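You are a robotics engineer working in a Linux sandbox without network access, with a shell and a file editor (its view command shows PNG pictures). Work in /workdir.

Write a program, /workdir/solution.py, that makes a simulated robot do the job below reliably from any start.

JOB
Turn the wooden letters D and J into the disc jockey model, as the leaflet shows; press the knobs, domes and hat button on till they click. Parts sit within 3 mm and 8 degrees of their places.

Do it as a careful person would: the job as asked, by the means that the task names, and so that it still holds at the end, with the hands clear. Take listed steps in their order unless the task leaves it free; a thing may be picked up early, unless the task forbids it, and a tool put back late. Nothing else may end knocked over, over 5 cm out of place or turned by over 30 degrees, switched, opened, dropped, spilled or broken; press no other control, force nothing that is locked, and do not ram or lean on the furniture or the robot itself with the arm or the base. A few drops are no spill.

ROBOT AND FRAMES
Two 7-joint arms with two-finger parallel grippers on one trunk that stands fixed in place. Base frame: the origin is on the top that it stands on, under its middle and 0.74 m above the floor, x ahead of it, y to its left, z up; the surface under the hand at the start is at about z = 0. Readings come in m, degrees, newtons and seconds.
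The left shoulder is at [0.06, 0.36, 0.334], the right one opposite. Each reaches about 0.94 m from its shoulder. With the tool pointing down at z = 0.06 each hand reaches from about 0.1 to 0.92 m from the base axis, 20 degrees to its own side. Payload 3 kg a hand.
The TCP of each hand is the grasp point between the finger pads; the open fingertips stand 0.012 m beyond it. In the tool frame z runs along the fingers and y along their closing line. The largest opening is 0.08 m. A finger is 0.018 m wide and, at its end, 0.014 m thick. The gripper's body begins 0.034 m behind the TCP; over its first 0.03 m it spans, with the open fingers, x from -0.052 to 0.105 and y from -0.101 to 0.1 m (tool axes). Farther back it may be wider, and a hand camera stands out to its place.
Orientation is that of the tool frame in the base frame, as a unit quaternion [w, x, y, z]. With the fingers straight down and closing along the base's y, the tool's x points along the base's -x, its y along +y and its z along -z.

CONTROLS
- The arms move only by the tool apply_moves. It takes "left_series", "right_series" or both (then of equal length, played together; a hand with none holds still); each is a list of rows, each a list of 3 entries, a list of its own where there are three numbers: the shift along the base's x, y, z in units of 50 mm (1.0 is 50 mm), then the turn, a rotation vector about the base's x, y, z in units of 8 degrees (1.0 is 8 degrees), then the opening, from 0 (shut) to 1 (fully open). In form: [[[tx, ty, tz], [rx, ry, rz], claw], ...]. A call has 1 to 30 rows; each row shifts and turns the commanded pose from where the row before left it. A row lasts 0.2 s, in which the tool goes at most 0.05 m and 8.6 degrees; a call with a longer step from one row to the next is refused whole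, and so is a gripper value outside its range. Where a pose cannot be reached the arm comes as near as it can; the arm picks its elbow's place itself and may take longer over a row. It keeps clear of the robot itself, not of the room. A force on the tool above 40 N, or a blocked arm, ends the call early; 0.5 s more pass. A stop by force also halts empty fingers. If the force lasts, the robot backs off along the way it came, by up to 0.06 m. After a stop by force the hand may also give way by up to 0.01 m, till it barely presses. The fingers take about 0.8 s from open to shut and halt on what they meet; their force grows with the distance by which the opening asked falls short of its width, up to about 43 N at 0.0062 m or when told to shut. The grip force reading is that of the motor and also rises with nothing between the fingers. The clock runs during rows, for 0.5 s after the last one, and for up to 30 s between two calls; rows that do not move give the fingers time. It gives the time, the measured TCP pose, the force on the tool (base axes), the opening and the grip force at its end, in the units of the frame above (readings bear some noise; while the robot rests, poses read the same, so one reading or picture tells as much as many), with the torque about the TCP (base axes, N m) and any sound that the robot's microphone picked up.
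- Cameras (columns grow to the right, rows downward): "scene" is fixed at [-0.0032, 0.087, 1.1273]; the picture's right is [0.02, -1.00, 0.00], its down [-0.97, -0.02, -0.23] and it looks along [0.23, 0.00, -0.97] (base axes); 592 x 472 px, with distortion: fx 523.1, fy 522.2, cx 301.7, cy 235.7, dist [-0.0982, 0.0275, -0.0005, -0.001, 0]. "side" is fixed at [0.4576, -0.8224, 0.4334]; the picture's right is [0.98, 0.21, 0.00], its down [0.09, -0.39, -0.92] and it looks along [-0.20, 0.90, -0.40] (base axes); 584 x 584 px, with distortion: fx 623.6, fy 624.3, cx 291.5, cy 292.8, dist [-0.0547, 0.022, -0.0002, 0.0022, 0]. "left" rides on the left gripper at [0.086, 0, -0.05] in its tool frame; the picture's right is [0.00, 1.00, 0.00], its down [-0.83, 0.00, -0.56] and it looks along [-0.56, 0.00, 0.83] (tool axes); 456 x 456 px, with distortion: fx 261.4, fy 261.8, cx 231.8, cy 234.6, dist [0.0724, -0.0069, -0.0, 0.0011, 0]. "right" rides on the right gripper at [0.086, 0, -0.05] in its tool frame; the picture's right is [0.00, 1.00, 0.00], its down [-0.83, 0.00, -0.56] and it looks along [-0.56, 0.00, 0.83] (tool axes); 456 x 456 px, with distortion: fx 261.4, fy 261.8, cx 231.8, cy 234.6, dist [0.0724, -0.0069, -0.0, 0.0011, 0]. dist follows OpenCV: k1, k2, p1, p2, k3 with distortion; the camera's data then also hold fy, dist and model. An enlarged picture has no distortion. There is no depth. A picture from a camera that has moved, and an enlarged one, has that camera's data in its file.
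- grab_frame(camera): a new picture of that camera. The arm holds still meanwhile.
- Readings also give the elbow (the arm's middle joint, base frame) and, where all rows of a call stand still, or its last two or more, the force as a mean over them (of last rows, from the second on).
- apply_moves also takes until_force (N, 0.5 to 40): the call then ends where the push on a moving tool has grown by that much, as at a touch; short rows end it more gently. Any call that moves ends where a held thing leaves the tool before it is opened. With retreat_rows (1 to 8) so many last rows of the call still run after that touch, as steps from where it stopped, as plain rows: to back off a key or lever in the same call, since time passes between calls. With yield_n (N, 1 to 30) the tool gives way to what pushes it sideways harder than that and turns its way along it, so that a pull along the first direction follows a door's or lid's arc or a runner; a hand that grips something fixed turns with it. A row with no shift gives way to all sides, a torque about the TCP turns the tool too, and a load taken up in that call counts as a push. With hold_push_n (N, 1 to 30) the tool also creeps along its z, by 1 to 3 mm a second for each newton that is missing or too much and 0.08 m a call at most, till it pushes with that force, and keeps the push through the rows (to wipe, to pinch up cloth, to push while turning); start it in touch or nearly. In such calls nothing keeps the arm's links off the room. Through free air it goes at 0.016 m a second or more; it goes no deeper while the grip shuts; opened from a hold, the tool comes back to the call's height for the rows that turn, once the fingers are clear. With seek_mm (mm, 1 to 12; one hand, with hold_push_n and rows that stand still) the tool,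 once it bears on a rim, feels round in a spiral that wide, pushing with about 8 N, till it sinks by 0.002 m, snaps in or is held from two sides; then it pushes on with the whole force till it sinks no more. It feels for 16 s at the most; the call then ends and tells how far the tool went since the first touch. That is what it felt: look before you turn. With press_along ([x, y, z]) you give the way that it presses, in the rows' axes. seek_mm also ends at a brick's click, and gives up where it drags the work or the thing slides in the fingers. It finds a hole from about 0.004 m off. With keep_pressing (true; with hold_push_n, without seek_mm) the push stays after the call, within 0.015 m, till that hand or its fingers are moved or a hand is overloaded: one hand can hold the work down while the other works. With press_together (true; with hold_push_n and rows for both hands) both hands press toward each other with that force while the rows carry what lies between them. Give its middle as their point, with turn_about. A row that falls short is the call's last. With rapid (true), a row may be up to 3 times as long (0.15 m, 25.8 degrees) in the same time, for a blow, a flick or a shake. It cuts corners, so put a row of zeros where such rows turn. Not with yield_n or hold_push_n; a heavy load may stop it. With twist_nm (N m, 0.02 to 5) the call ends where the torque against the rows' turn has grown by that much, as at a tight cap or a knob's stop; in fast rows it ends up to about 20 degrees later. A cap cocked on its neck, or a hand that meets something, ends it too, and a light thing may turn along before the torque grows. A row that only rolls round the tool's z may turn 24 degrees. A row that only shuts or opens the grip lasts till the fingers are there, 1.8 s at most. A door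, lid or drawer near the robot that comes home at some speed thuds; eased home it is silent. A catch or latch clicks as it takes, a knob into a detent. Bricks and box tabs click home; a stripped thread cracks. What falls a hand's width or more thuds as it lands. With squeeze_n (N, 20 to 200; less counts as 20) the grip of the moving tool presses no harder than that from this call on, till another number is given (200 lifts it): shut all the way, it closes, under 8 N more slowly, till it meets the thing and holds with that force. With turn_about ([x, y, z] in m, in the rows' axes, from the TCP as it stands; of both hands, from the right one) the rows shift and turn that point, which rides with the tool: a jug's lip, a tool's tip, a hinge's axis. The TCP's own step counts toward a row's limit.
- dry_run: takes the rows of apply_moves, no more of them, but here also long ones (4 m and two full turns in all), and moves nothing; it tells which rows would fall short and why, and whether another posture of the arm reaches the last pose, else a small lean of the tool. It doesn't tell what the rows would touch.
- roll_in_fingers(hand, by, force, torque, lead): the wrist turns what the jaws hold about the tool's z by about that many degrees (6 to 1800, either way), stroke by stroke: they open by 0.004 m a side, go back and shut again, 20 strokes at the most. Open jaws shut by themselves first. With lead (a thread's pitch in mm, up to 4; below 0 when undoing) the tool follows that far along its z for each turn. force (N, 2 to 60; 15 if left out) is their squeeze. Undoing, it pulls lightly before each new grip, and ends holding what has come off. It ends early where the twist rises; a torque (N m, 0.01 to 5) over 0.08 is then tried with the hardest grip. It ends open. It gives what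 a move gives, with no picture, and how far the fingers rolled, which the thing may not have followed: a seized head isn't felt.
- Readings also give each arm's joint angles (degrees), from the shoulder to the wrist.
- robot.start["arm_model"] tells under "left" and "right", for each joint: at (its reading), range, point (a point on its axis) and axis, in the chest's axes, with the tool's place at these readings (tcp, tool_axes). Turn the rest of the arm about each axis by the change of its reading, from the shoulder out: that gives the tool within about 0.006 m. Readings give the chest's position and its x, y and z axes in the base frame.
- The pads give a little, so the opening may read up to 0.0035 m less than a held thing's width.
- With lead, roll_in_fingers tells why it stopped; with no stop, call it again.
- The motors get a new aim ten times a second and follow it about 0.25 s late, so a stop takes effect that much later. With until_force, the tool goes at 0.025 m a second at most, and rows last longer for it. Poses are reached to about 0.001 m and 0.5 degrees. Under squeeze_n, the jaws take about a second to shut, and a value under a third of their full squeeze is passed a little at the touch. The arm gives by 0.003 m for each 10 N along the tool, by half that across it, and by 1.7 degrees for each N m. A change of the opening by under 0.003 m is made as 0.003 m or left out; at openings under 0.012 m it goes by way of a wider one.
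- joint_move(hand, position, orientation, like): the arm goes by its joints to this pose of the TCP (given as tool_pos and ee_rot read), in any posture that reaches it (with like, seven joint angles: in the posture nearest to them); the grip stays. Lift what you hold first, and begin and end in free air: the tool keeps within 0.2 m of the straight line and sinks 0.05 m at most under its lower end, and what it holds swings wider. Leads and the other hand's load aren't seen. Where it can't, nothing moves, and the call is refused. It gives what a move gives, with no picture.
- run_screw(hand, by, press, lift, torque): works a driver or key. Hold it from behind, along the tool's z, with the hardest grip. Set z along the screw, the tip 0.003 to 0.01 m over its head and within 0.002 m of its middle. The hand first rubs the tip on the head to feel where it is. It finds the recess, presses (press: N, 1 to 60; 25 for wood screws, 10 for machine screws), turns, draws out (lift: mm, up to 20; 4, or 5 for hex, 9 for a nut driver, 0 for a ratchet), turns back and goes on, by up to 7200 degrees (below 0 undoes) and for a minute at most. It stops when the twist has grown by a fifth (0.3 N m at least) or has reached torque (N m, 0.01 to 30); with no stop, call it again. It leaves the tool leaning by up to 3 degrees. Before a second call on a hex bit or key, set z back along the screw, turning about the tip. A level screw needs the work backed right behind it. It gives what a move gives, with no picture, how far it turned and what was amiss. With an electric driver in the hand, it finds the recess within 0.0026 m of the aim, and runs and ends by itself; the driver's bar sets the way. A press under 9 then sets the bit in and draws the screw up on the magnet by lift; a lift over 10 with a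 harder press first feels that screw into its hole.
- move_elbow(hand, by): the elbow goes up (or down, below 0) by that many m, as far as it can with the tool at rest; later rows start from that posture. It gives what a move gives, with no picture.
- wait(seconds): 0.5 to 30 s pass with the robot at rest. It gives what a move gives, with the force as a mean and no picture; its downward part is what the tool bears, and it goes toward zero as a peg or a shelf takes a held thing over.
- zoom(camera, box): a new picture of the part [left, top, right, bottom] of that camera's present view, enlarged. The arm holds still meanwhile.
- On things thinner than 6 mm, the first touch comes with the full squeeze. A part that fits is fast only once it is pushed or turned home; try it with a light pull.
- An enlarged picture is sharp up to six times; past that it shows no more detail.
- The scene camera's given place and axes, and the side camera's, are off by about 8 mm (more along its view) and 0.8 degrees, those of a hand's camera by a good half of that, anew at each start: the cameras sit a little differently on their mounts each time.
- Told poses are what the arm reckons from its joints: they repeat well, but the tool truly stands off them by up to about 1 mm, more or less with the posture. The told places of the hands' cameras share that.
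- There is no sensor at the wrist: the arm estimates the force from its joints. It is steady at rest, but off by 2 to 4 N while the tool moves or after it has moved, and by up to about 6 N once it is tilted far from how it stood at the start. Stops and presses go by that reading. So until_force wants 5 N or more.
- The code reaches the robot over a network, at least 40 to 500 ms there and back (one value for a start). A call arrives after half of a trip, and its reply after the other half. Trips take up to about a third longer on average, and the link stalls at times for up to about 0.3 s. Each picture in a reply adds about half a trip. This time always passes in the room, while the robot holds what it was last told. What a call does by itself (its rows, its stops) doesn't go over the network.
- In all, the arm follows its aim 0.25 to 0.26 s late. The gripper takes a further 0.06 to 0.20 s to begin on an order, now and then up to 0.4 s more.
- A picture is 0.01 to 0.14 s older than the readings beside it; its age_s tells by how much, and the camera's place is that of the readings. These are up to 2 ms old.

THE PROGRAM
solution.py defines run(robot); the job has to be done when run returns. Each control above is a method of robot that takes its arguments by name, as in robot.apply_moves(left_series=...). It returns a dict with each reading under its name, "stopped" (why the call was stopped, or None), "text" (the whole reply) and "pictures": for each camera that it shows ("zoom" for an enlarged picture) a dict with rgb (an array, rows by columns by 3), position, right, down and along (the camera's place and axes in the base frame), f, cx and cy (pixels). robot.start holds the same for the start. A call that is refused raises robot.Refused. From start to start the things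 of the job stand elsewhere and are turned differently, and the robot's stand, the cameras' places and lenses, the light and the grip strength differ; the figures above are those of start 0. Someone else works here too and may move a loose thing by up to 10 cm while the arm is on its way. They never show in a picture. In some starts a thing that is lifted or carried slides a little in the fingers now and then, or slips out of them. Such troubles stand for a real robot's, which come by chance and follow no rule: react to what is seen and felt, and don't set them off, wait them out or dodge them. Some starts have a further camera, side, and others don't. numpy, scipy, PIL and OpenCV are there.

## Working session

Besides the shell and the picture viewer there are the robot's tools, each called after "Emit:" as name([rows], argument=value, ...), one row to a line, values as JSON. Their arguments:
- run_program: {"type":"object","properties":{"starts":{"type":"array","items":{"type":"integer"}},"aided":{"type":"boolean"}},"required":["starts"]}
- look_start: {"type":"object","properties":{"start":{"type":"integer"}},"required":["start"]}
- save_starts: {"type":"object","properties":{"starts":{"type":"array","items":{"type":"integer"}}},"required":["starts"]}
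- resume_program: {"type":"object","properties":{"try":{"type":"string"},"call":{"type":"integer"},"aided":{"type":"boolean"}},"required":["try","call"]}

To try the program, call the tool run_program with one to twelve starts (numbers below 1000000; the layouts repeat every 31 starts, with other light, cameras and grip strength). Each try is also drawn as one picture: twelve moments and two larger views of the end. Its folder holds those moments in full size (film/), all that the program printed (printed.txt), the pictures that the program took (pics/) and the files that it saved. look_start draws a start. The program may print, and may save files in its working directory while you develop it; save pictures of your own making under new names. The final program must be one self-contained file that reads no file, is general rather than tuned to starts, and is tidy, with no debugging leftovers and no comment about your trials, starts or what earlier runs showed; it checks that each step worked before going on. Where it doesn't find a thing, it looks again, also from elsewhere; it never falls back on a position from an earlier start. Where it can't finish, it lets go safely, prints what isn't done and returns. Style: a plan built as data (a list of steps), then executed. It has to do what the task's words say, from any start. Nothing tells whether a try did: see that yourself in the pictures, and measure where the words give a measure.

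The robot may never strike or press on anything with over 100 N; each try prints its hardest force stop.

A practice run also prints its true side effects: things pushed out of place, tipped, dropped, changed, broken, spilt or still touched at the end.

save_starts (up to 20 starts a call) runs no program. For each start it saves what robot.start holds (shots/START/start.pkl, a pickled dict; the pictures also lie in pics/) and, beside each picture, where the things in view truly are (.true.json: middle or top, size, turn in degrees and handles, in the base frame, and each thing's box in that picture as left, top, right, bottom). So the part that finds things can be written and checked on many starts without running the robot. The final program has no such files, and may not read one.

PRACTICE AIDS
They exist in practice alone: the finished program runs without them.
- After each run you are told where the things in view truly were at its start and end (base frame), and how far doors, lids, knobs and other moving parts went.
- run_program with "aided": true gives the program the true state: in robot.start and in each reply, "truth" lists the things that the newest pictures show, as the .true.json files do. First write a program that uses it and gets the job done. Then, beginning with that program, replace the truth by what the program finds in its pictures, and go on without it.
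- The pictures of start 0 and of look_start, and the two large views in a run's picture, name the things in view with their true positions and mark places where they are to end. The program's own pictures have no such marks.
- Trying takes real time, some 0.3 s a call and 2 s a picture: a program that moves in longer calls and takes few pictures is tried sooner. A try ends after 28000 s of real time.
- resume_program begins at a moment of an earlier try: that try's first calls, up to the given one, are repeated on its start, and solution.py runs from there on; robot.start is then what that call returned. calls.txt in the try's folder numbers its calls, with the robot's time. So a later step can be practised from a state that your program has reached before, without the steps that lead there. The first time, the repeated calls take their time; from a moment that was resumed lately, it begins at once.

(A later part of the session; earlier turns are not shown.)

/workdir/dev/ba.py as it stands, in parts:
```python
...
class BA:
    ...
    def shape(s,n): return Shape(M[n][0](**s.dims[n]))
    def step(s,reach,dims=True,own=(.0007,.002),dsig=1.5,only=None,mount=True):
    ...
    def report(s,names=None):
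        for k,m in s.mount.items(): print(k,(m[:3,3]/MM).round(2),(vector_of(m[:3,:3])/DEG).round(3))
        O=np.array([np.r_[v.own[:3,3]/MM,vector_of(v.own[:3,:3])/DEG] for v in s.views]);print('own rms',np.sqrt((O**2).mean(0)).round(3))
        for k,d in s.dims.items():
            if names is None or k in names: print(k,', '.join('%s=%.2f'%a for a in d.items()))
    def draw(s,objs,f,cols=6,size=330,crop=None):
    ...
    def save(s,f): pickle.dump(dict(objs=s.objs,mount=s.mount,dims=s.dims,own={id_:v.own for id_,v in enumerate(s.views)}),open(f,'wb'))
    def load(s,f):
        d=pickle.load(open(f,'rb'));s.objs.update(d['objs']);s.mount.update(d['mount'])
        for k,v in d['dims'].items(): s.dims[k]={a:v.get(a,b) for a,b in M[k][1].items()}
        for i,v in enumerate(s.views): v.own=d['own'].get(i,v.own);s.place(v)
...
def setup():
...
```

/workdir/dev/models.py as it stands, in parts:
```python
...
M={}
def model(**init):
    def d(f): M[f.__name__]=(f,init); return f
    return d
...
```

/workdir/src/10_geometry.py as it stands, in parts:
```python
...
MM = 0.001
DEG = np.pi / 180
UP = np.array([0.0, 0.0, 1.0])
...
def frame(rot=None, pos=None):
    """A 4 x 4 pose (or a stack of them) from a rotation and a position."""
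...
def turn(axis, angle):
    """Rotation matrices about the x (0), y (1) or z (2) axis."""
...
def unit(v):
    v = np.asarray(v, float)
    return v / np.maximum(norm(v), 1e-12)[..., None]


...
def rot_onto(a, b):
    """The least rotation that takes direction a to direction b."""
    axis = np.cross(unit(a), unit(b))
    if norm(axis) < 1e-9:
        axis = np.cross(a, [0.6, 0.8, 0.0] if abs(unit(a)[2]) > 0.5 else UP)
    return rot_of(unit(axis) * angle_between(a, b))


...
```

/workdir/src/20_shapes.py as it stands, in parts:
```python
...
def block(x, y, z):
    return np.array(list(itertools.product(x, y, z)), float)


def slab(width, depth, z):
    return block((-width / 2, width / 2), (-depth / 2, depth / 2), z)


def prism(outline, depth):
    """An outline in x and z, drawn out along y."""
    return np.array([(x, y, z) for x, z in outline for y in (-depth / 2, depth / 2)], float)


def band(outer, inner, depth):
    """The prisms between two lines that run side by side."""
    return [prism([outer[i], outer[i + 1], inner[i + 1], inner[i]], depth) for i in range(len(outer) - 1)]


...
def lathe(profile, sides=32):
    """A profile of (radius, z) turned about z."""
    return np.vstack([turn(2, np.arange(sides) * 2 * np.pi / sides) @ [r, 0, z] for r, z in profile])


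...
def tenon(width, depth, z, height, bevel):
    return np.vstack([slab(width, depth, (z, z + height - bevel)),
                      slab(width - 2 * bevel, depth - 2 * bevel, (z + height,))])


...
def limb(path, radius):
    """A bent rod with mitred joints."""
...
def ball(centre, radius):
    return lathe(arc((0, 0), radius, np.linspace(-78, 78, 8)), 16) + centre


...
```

View /workdir/tmp/a.png

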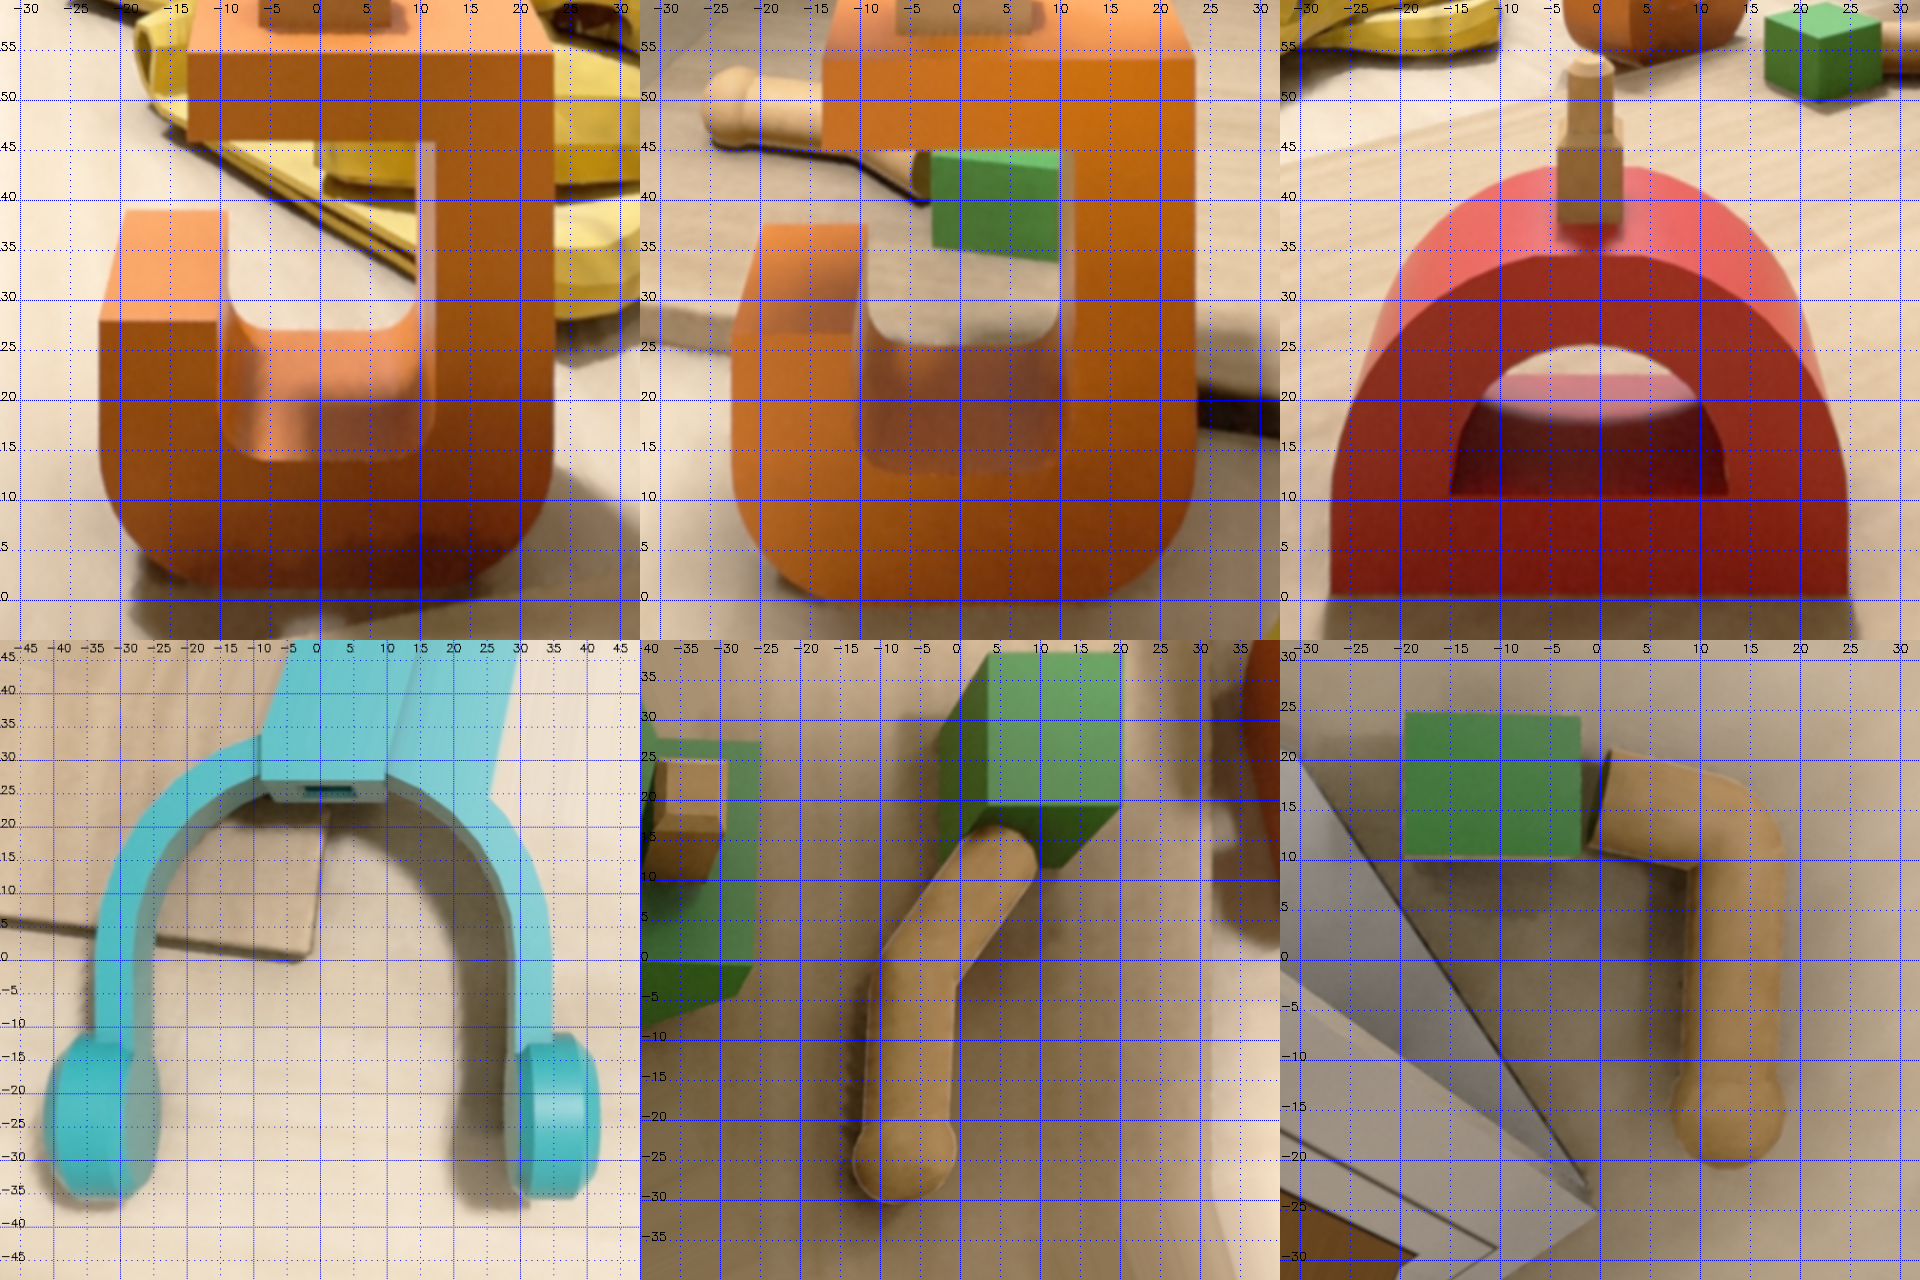

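View /workdir/tmp/b.png

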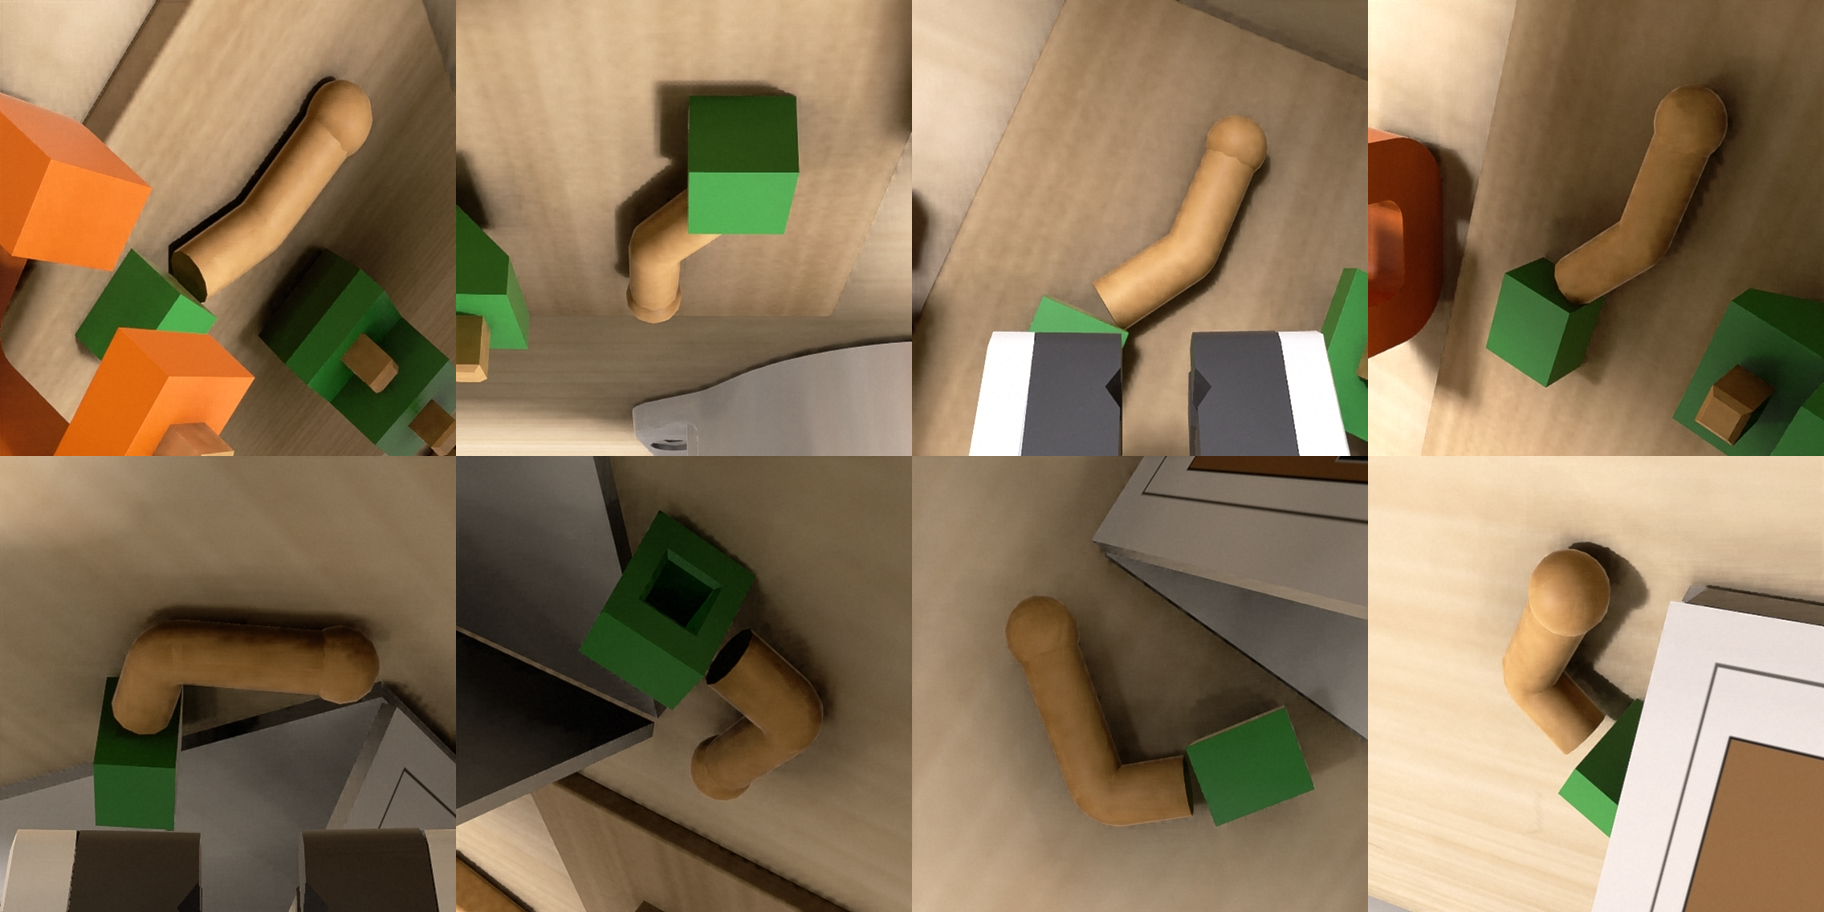

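```bash
cd /workdir/dev; cat > models2.py <<'E'
@model(w=46,d=20,R=15,zh=27,xi=11,zi=13,r=5,zb=45,h=54,xb=14,tw=14,td=8,th=7,b=1.2)
def head(w,d,R,zh,xi,zi,r,zb,h,xb,tw,td,th,b):
    a=w/2;A=np.linspace(180,270,7)
    outer=[(-a,zh)]+arc((R-a,R),R,A)+arc((a-R,R),R,A+90)+[(a,zb)]
    inner=[(-xi,zh)]+arc((r-xi,zi+r),r,A)+arc((xi-r,zi+r),r,A+90)+[(xi,zb)]
    return [('orange',p) for p in band(outer,inner,d)+[block((-xb,a),(-d/2,d/2),(zb,h))]]+[(W,tenon(tw,td,h,th,b))]
@model(w=52,d=20,z0=8,h=34,xi=14,zi=10,hi=25,tw=7,th=8,b=1,r=2.5,ph=8,pb=1)
def hat(w,d,z0,h,xi,zi,hi,tw,th,b,r,ph,pb):
    A=np.linspace(0,180,17)
    outer=arc((0,z0),(w/2,h-z0),A);inner=arc((0,zi),(xi,hi-zi),A)
    return [('red',p) for p in band(outer,inner,d)+[prism([(-w/2,0),(w/2,0),outer[0],inner[0],inner[-1],outer[-1]],d)]]+[(W,tenon(tw,tw,h-1,th+1,b)),(W,peg(r,h+th,ph,pb))]
@model(bw=19,bd=16,bh=8,d=12,zc=-29,Ro=34,Ri=28.5,Ho=35,Hi=29.5,cz=-51,cr=13,x0=29,x1=31.5,x2=38,x3=40.5,r0=11,r3=10.5,hw=7.6)
def phones(bw,bd,bh,d,zc,Ro,Ri,Ho,Hi,cz,cr,x0,x1,x2,x3,r0,r3,hw):
    o=[(Ro,cz+8)]+arc((0,zc),(Ro,Ho),np.linspace(0,77,9));i=[(Ri,cz+8)]+arc((0,zc),(Ri,Hi),np.linspace(0,75,9))
    half=band(o,i,d)+[lathe([(r0,x0),(cr,x1),(cr,x2),(r3,x3)],24)[:,::-1]+[0,0,cz]]
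    return [('teal',p*[s,1,1]) for p in half for s in(1,-1)]+[('teal',slab(bw,bd,(0,bh))),('hole',slab(hw,hw,(-.03,bh+.03)))]
@model(w=16,d=18,h=13,ax=-3,ay=-11,az=6,ex=-14,ey=-25,ez=5,hx=-17,hy=-48,hz=5,r=5,R=6)
def reach(w,d,h,ax,ay,az,ex,ey,ez,hx,hy,hz,r,R):
    return [('green',slab(w,d,(0,h)))]+[(W,p) for p in limb([(ax,ay,az),(ex,ey,ez),(hx,hy,hz)],r)+[ball((hx,hy,hz),R)]]
@model(w=16,d=18,h=13,ax=11,ay=0,az=6,ex=24,ey=-2,ez=9,hx=25,hy=-3,hz=38,r=5,R=6,k=2)
def raised(w,d,h,ax,ay,az,ex,ey,ez,hx,hy,hz,r,R,k):
    a,e,t=np.array([(ax,ay,az),(ex,ey,ez),(hx,hy,hz)])
    return [('green',slab(w,d,(0,h)))]+[(W,p) for p in limb([a,e+k*unit(a-e),e+k*unit(t-e),t],r)+[ball(t,R)]]
E
python3 - <<'E'
from ba import *
b=setup();init={k:v[1] for k,v in b.objs.items()};b.load('../tmp/ba1.pkl')
b.objs['phones'][1]=frame(turn(2,-97*DEG)@turn(0,90*DEG),[.427,-.324,.013])@frame(pos=[.0005,0,.027])
b.objs['reach'][1]=frame(turn(2,-90*DEG),[.205,-.285,.006])@frame(pos=[.0075,.0225,0])
b.objs['raised'][1]=frame(turn(2,-124*DEG),[.485,-.145,.009])@frame(turn(0,90*DEG),[-.0115,.022,0])
V=[v for v in b.views if v.objs==['button']]
c=tri([(v.l['pic'],u) for v,u in zip(V,np.array([(168,196),(200,168),(197,186),(201,196)])*456/330)]);print(c)
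hole=tri([(V[3].l['pic'],np.array([166,162])*456/330),(V[0].l['pic'],np.array([216,196])*456/330)]);print(hole)
z=unit((c[0]-hole[0])*[1,1,0]);b.objs['button'][1]=frame(rot_onto(UP,z),c[0]-z*.007)
V=[v for v in b.views if v.objs==['dome']];c=tri([(v.l['pic'],u) for v,u in zip(V,np.array([(156,100),(155,112),(162,125)])*1.6)]);print(c);b.objs['dome'][1]=frame(pos=[*c[0][:2],.006])
b.dims['stage'].update(h=18,lx=43,ly=-37,r=3,ph=11,ty=30,tw=18,td=8,th=11,sx=96,sy=35,sw=18,sd=8,b=1.2);b.objs['stage'][1]=init['stage']
M['stage'][1].update(b.dims['stage']);b.fixed['stage']+=['r','tw','td','sw','sd','b','lx']
M['speaker'][1].update(b=1.2,ph=8);b.fixed['speaker']+=['b','ph'];b.fixed.update(head=['w','d'],hat=['w','d'],phones=['cr'])
O=['head','hat','phones','reach','raised','button','dome','knob','record']
for r in (25,20,14,10): print(b.step(r,dims=False,own=(.0002,.0003),only=O,mount=False))
for r in (14,12,10,8,8,6,5,5,3,3): o=b.step(r,own=(.0003,.0005),dsig=.7)
print(o)
b.report();b.save('../tmp/ba2.pkl');b.draw(O,'../tmp/a.png',8,250)
for k,(n,P) in b.objs.items(): print(k,(P[:3,3]/MM).round(1),P[:3,2].round(3),((b.shape(n).high-b.shape(n).low)/MM).round(1))
E
```

```text
(array([ 0.2623, -0.0645,  0.0111]), [39.0, 10.1, 21.7, 14.3])
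(array([ 0.2631, -0.073 ,  0.0125]), [24.0, 23.0])
(array([0.371 , 0.2844, 0.0149]), [8.0, 10.3, 13.6])
{'record': 5.98, 'knob': 8.84, 'dome': 18.53, 'reach': 5.25, 'raised': 6.28, 'head': 4.48, 'hat': 4.89, 'phones': 3.53, 'button': 17.85}
{'record': 0.67, 'knob': 0.95, 'dome': 6.36, 'reach': 1.55, 'raised': 2.8, 'head': 0.64, 'hat': 1.83, 'phones': 2.31, 'button': 7.03}
{'record': 0.7, 'knob': 0.41, 'dome': 5.75, 'reach': 1.36, 'raised': 2.28, 'head': 0.57, 'hat': 1.1, 'phones': 2.07, 'button': 4.3}
{'record': 0.62, 'knob': 0.3, 'dome': 2.67, 'reach': 1.23, 'raised': 2.03, 'head': 0.5, 'hat': 0.9, 'phones': 1.7, 'button': 1.15}
{'speaker': 0.12, 'leg': 0.15, 'record': 0.39, 'desk': 0.19, 'mixer': 0.11, 'knob': 0.18, 'dome': 0.13, 'stage': 0.33, 'trousers': 0.08, 'shirt': 0.14, 'reach': 0.18, 'raised': 0.25, 'head': 0.17, 'hat': 0.21, 'phones': 0.19, 'button': 0.36}
left [-2.68  3.57  2.6 ] [-0.049  0.004  0.508]
right [-2.17 -3.55  2.96] [-0.164  0.143  0.001]
own rms [0.145 0.211 0.141 0.006 0.005 0.002]
speaker w=44.00, d=40.00, h=62.07, r=3.05, ph=8.00, b=1.20, R1=16.14, z1=21.09, R2=7.76, z2=47.12, r1=4.93, r2=2.39, t1=2.33, t2=1.14
mixer w=28.00, d=48.00, h=13.93, r=2.50, ph=7.06, b=1.02, y=13.00
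desk w=136.00, d=54.00, h=9.61, tw=8.11, td=18.12, th=7.26, b=1.19, x=43.20, r=3.24
trousers w=38.00, d=24.00, h=46.04, tw=18.10, td=8.08, th=10.05, b=1.22
shirt w=72.00, d=24.00, h=39.03, wb=38.11, z1=17.03, z2=24.01, wt=35.04, tw=14.08, td=8.05, th=9.00, b=1.10, x=26.98, sw=7.16, sh=10.13
leg r=12.00, h=38.91, c=-0.02, pr=2.99, ph=21.57, b=1.19
record r=21.00, h=8.82, lr=8.23, hr=4.53
knob r=7.00, h=14.96, c=1.49, ch=1.56
dome r=12.09, h=24.00, z1=13.40, r2=10.49, z2=19.44, r3=6.37, z3=23.79
stage w=250.00, d=160.00, h=14.10, lx=43.00, ly=-36.82, r=3.00, ph=8.76, ty=29.58, tw=18.00, td=8.00, th=10.85, sx=96.10, sy=30.10, sw=18.00, sd=8.00, b=1.20
button r=7.46, h=12.85, c=1.51, ch=1.49, hr=3.55
head w=46.00, d=20.00, R=13.86, zh=27.02, xi=11.00, zi=13.02, r=4.96, zb=45.09, h=54.07, xb=14.03, tw=14.07, td=8.07, th=7.03, b=1.22
hat w=52.00, d=20.00, z0=8.82, h=34.64, xi=14.11, zi=9.97, hi=25.15, tw=7.07, th=8.45, b=1.03, r=2.51, ph=7.02, pb=1.03
phones bw=18.02, bd=16.00, bh=8.44, d=11.99, zc=-26.27, Ro=34.05, Ri=28.49, Ho=34.32, Hi=28.76, cz=-50.51, cr=13.00, x0=28.51, x1=30.51, x2=37.53, x3=40.50, r0=11.00, r3=10.02, hw=7.65
reach w=16.03, d=17.99, h=12.99, ax=-3.39, ay=-11.19, az=5.89, ex=-14.06, ey=-25.96, ez=6.05, hx=-15.17, hy=-47.97, hz=6.05, r=5.06, R=6.06
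raised w=15.99, d=17.89, h=12.86, ax=10.86, ay=-0.13, az=7.01, ex=24.92, ey=-0.10, ez=10.18, hx=24.04, hy=0.25, hz=38.04, r=4.98, R=6.02, k=2.16
speaker [391.4 457.7   6.4] [-0.001 -0.002  1.   ] [44.  40.1 70.1]
mixer [525.8 419.1   0.9] [-0.002 -0.002  1.   ] [28. 48. 21.]
desk [256.3 402.7   6.3] [-0.003 -0.001  1.   ] [136.   54.   16.9]
trousers [414.1 -30.4   0.6] [-0.    -0.002  1.   ] [38.  24.  56.1]
shirt [ 208.7 -218.7    6.4] [-0.    -0.002  1.   ] [72. 24. 48.]
leg [284.4 243.5   7.2] [-0.001 -0.001  1.   ] [24.  24.  60.5]
record [1.651e+02 5.248e+02 1.000e-01] [ 0.003 -0.019  1.   ] [42.  42.   8.9]
knob [219.6 301.4   6.7] [-0.001 -0.002  1.   ] [14. 14. 15.]
dome [375.3 281.6   6.7] [-0.004 -0.003  1.   ] [24.2 24.2 24. ]
stage [222.8  81.4   3. ] [-0.001 -0.002  1.   ] [250. 160.  25.]
button [264.  -73.2  10.2] [-0.012  1.     0.008] [14.9 14.9 12.9]
head [ 233.8 -341.     0.4] [-0.    -0.001  1.   ] [46.  20.  61.1]
hat [ 338.7 -216.9    6.3] [-0.002 -0.002  1.   ] [52.  20.  50.1]
phones [ 400.3 -321.4   14.5] [-0.992  0.121  0.019] [81. 26. 72.]
reach [ 228.7 -292.9    6.4] [-0.007  0.001  1.   ] [29.1 62.9 13. ]
raised [ 510.3 -149.3   11. ] [-0.824  0.567 -0.006] [37.9 17.9 43.9]
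```

View /workdir/tmp/a.png

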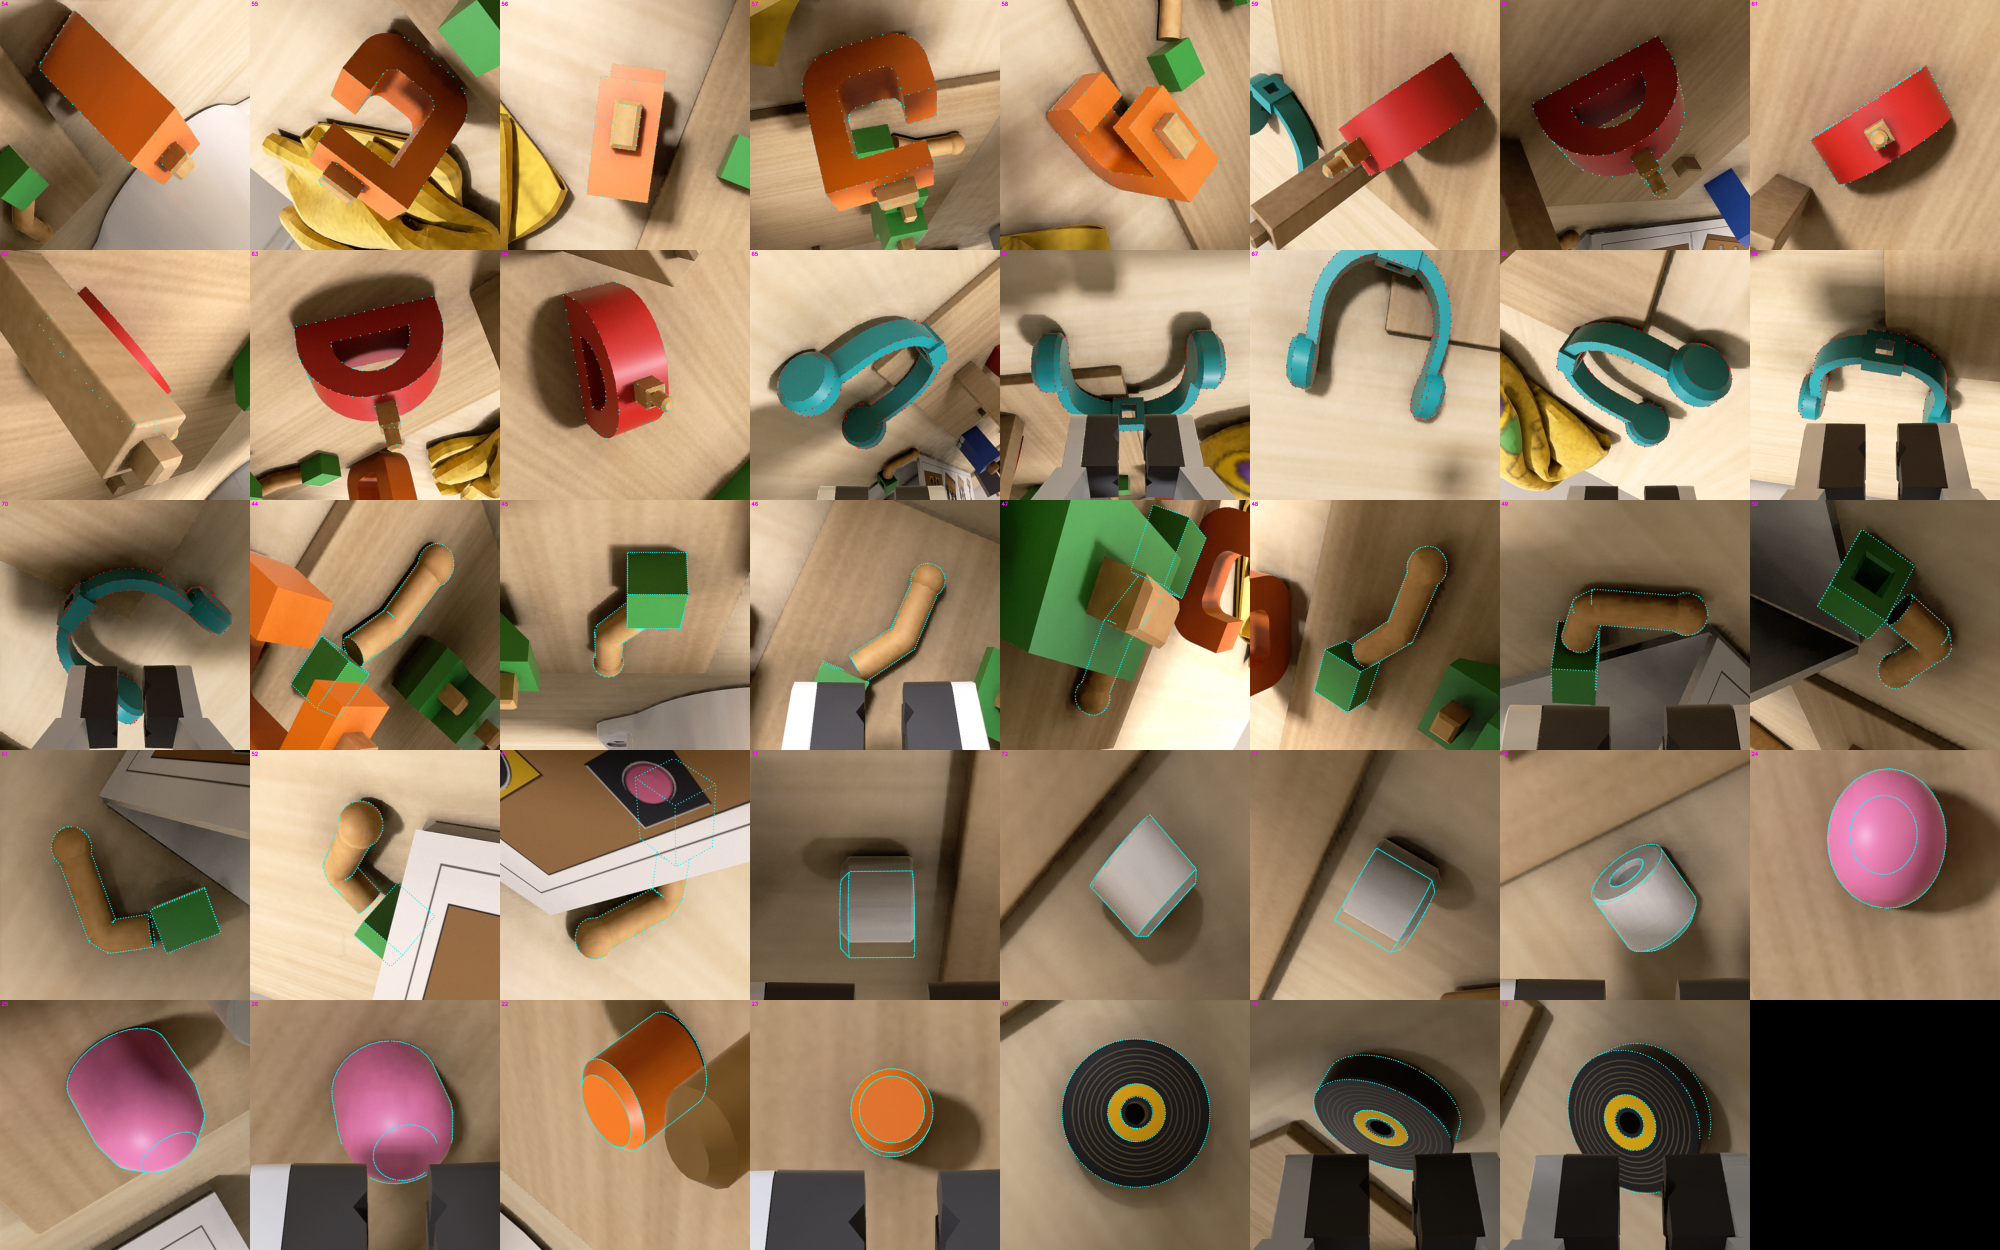

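```bash
cd /workdir; ls; ls src dev runs tmp | head -100
```

```text
dev
pics
runs
shots
solution.py
src
start0
tmp
dev:
ba.py
e1.py
e2.py
load.py
models.py
models2.py
mont.py
x2.py
xlib.py

runs:
002_start1
004_start0
005_start0
006_start0

src:
10_geometry.py
15_colours.py
20_shapes.py
30_arm.py
35_space.py
40_edges.py

tmp:
a.png
b.png
ba1.pkl
ba2.pkl
c.png
m0.png
m16.png
m24.png
m8.png
```

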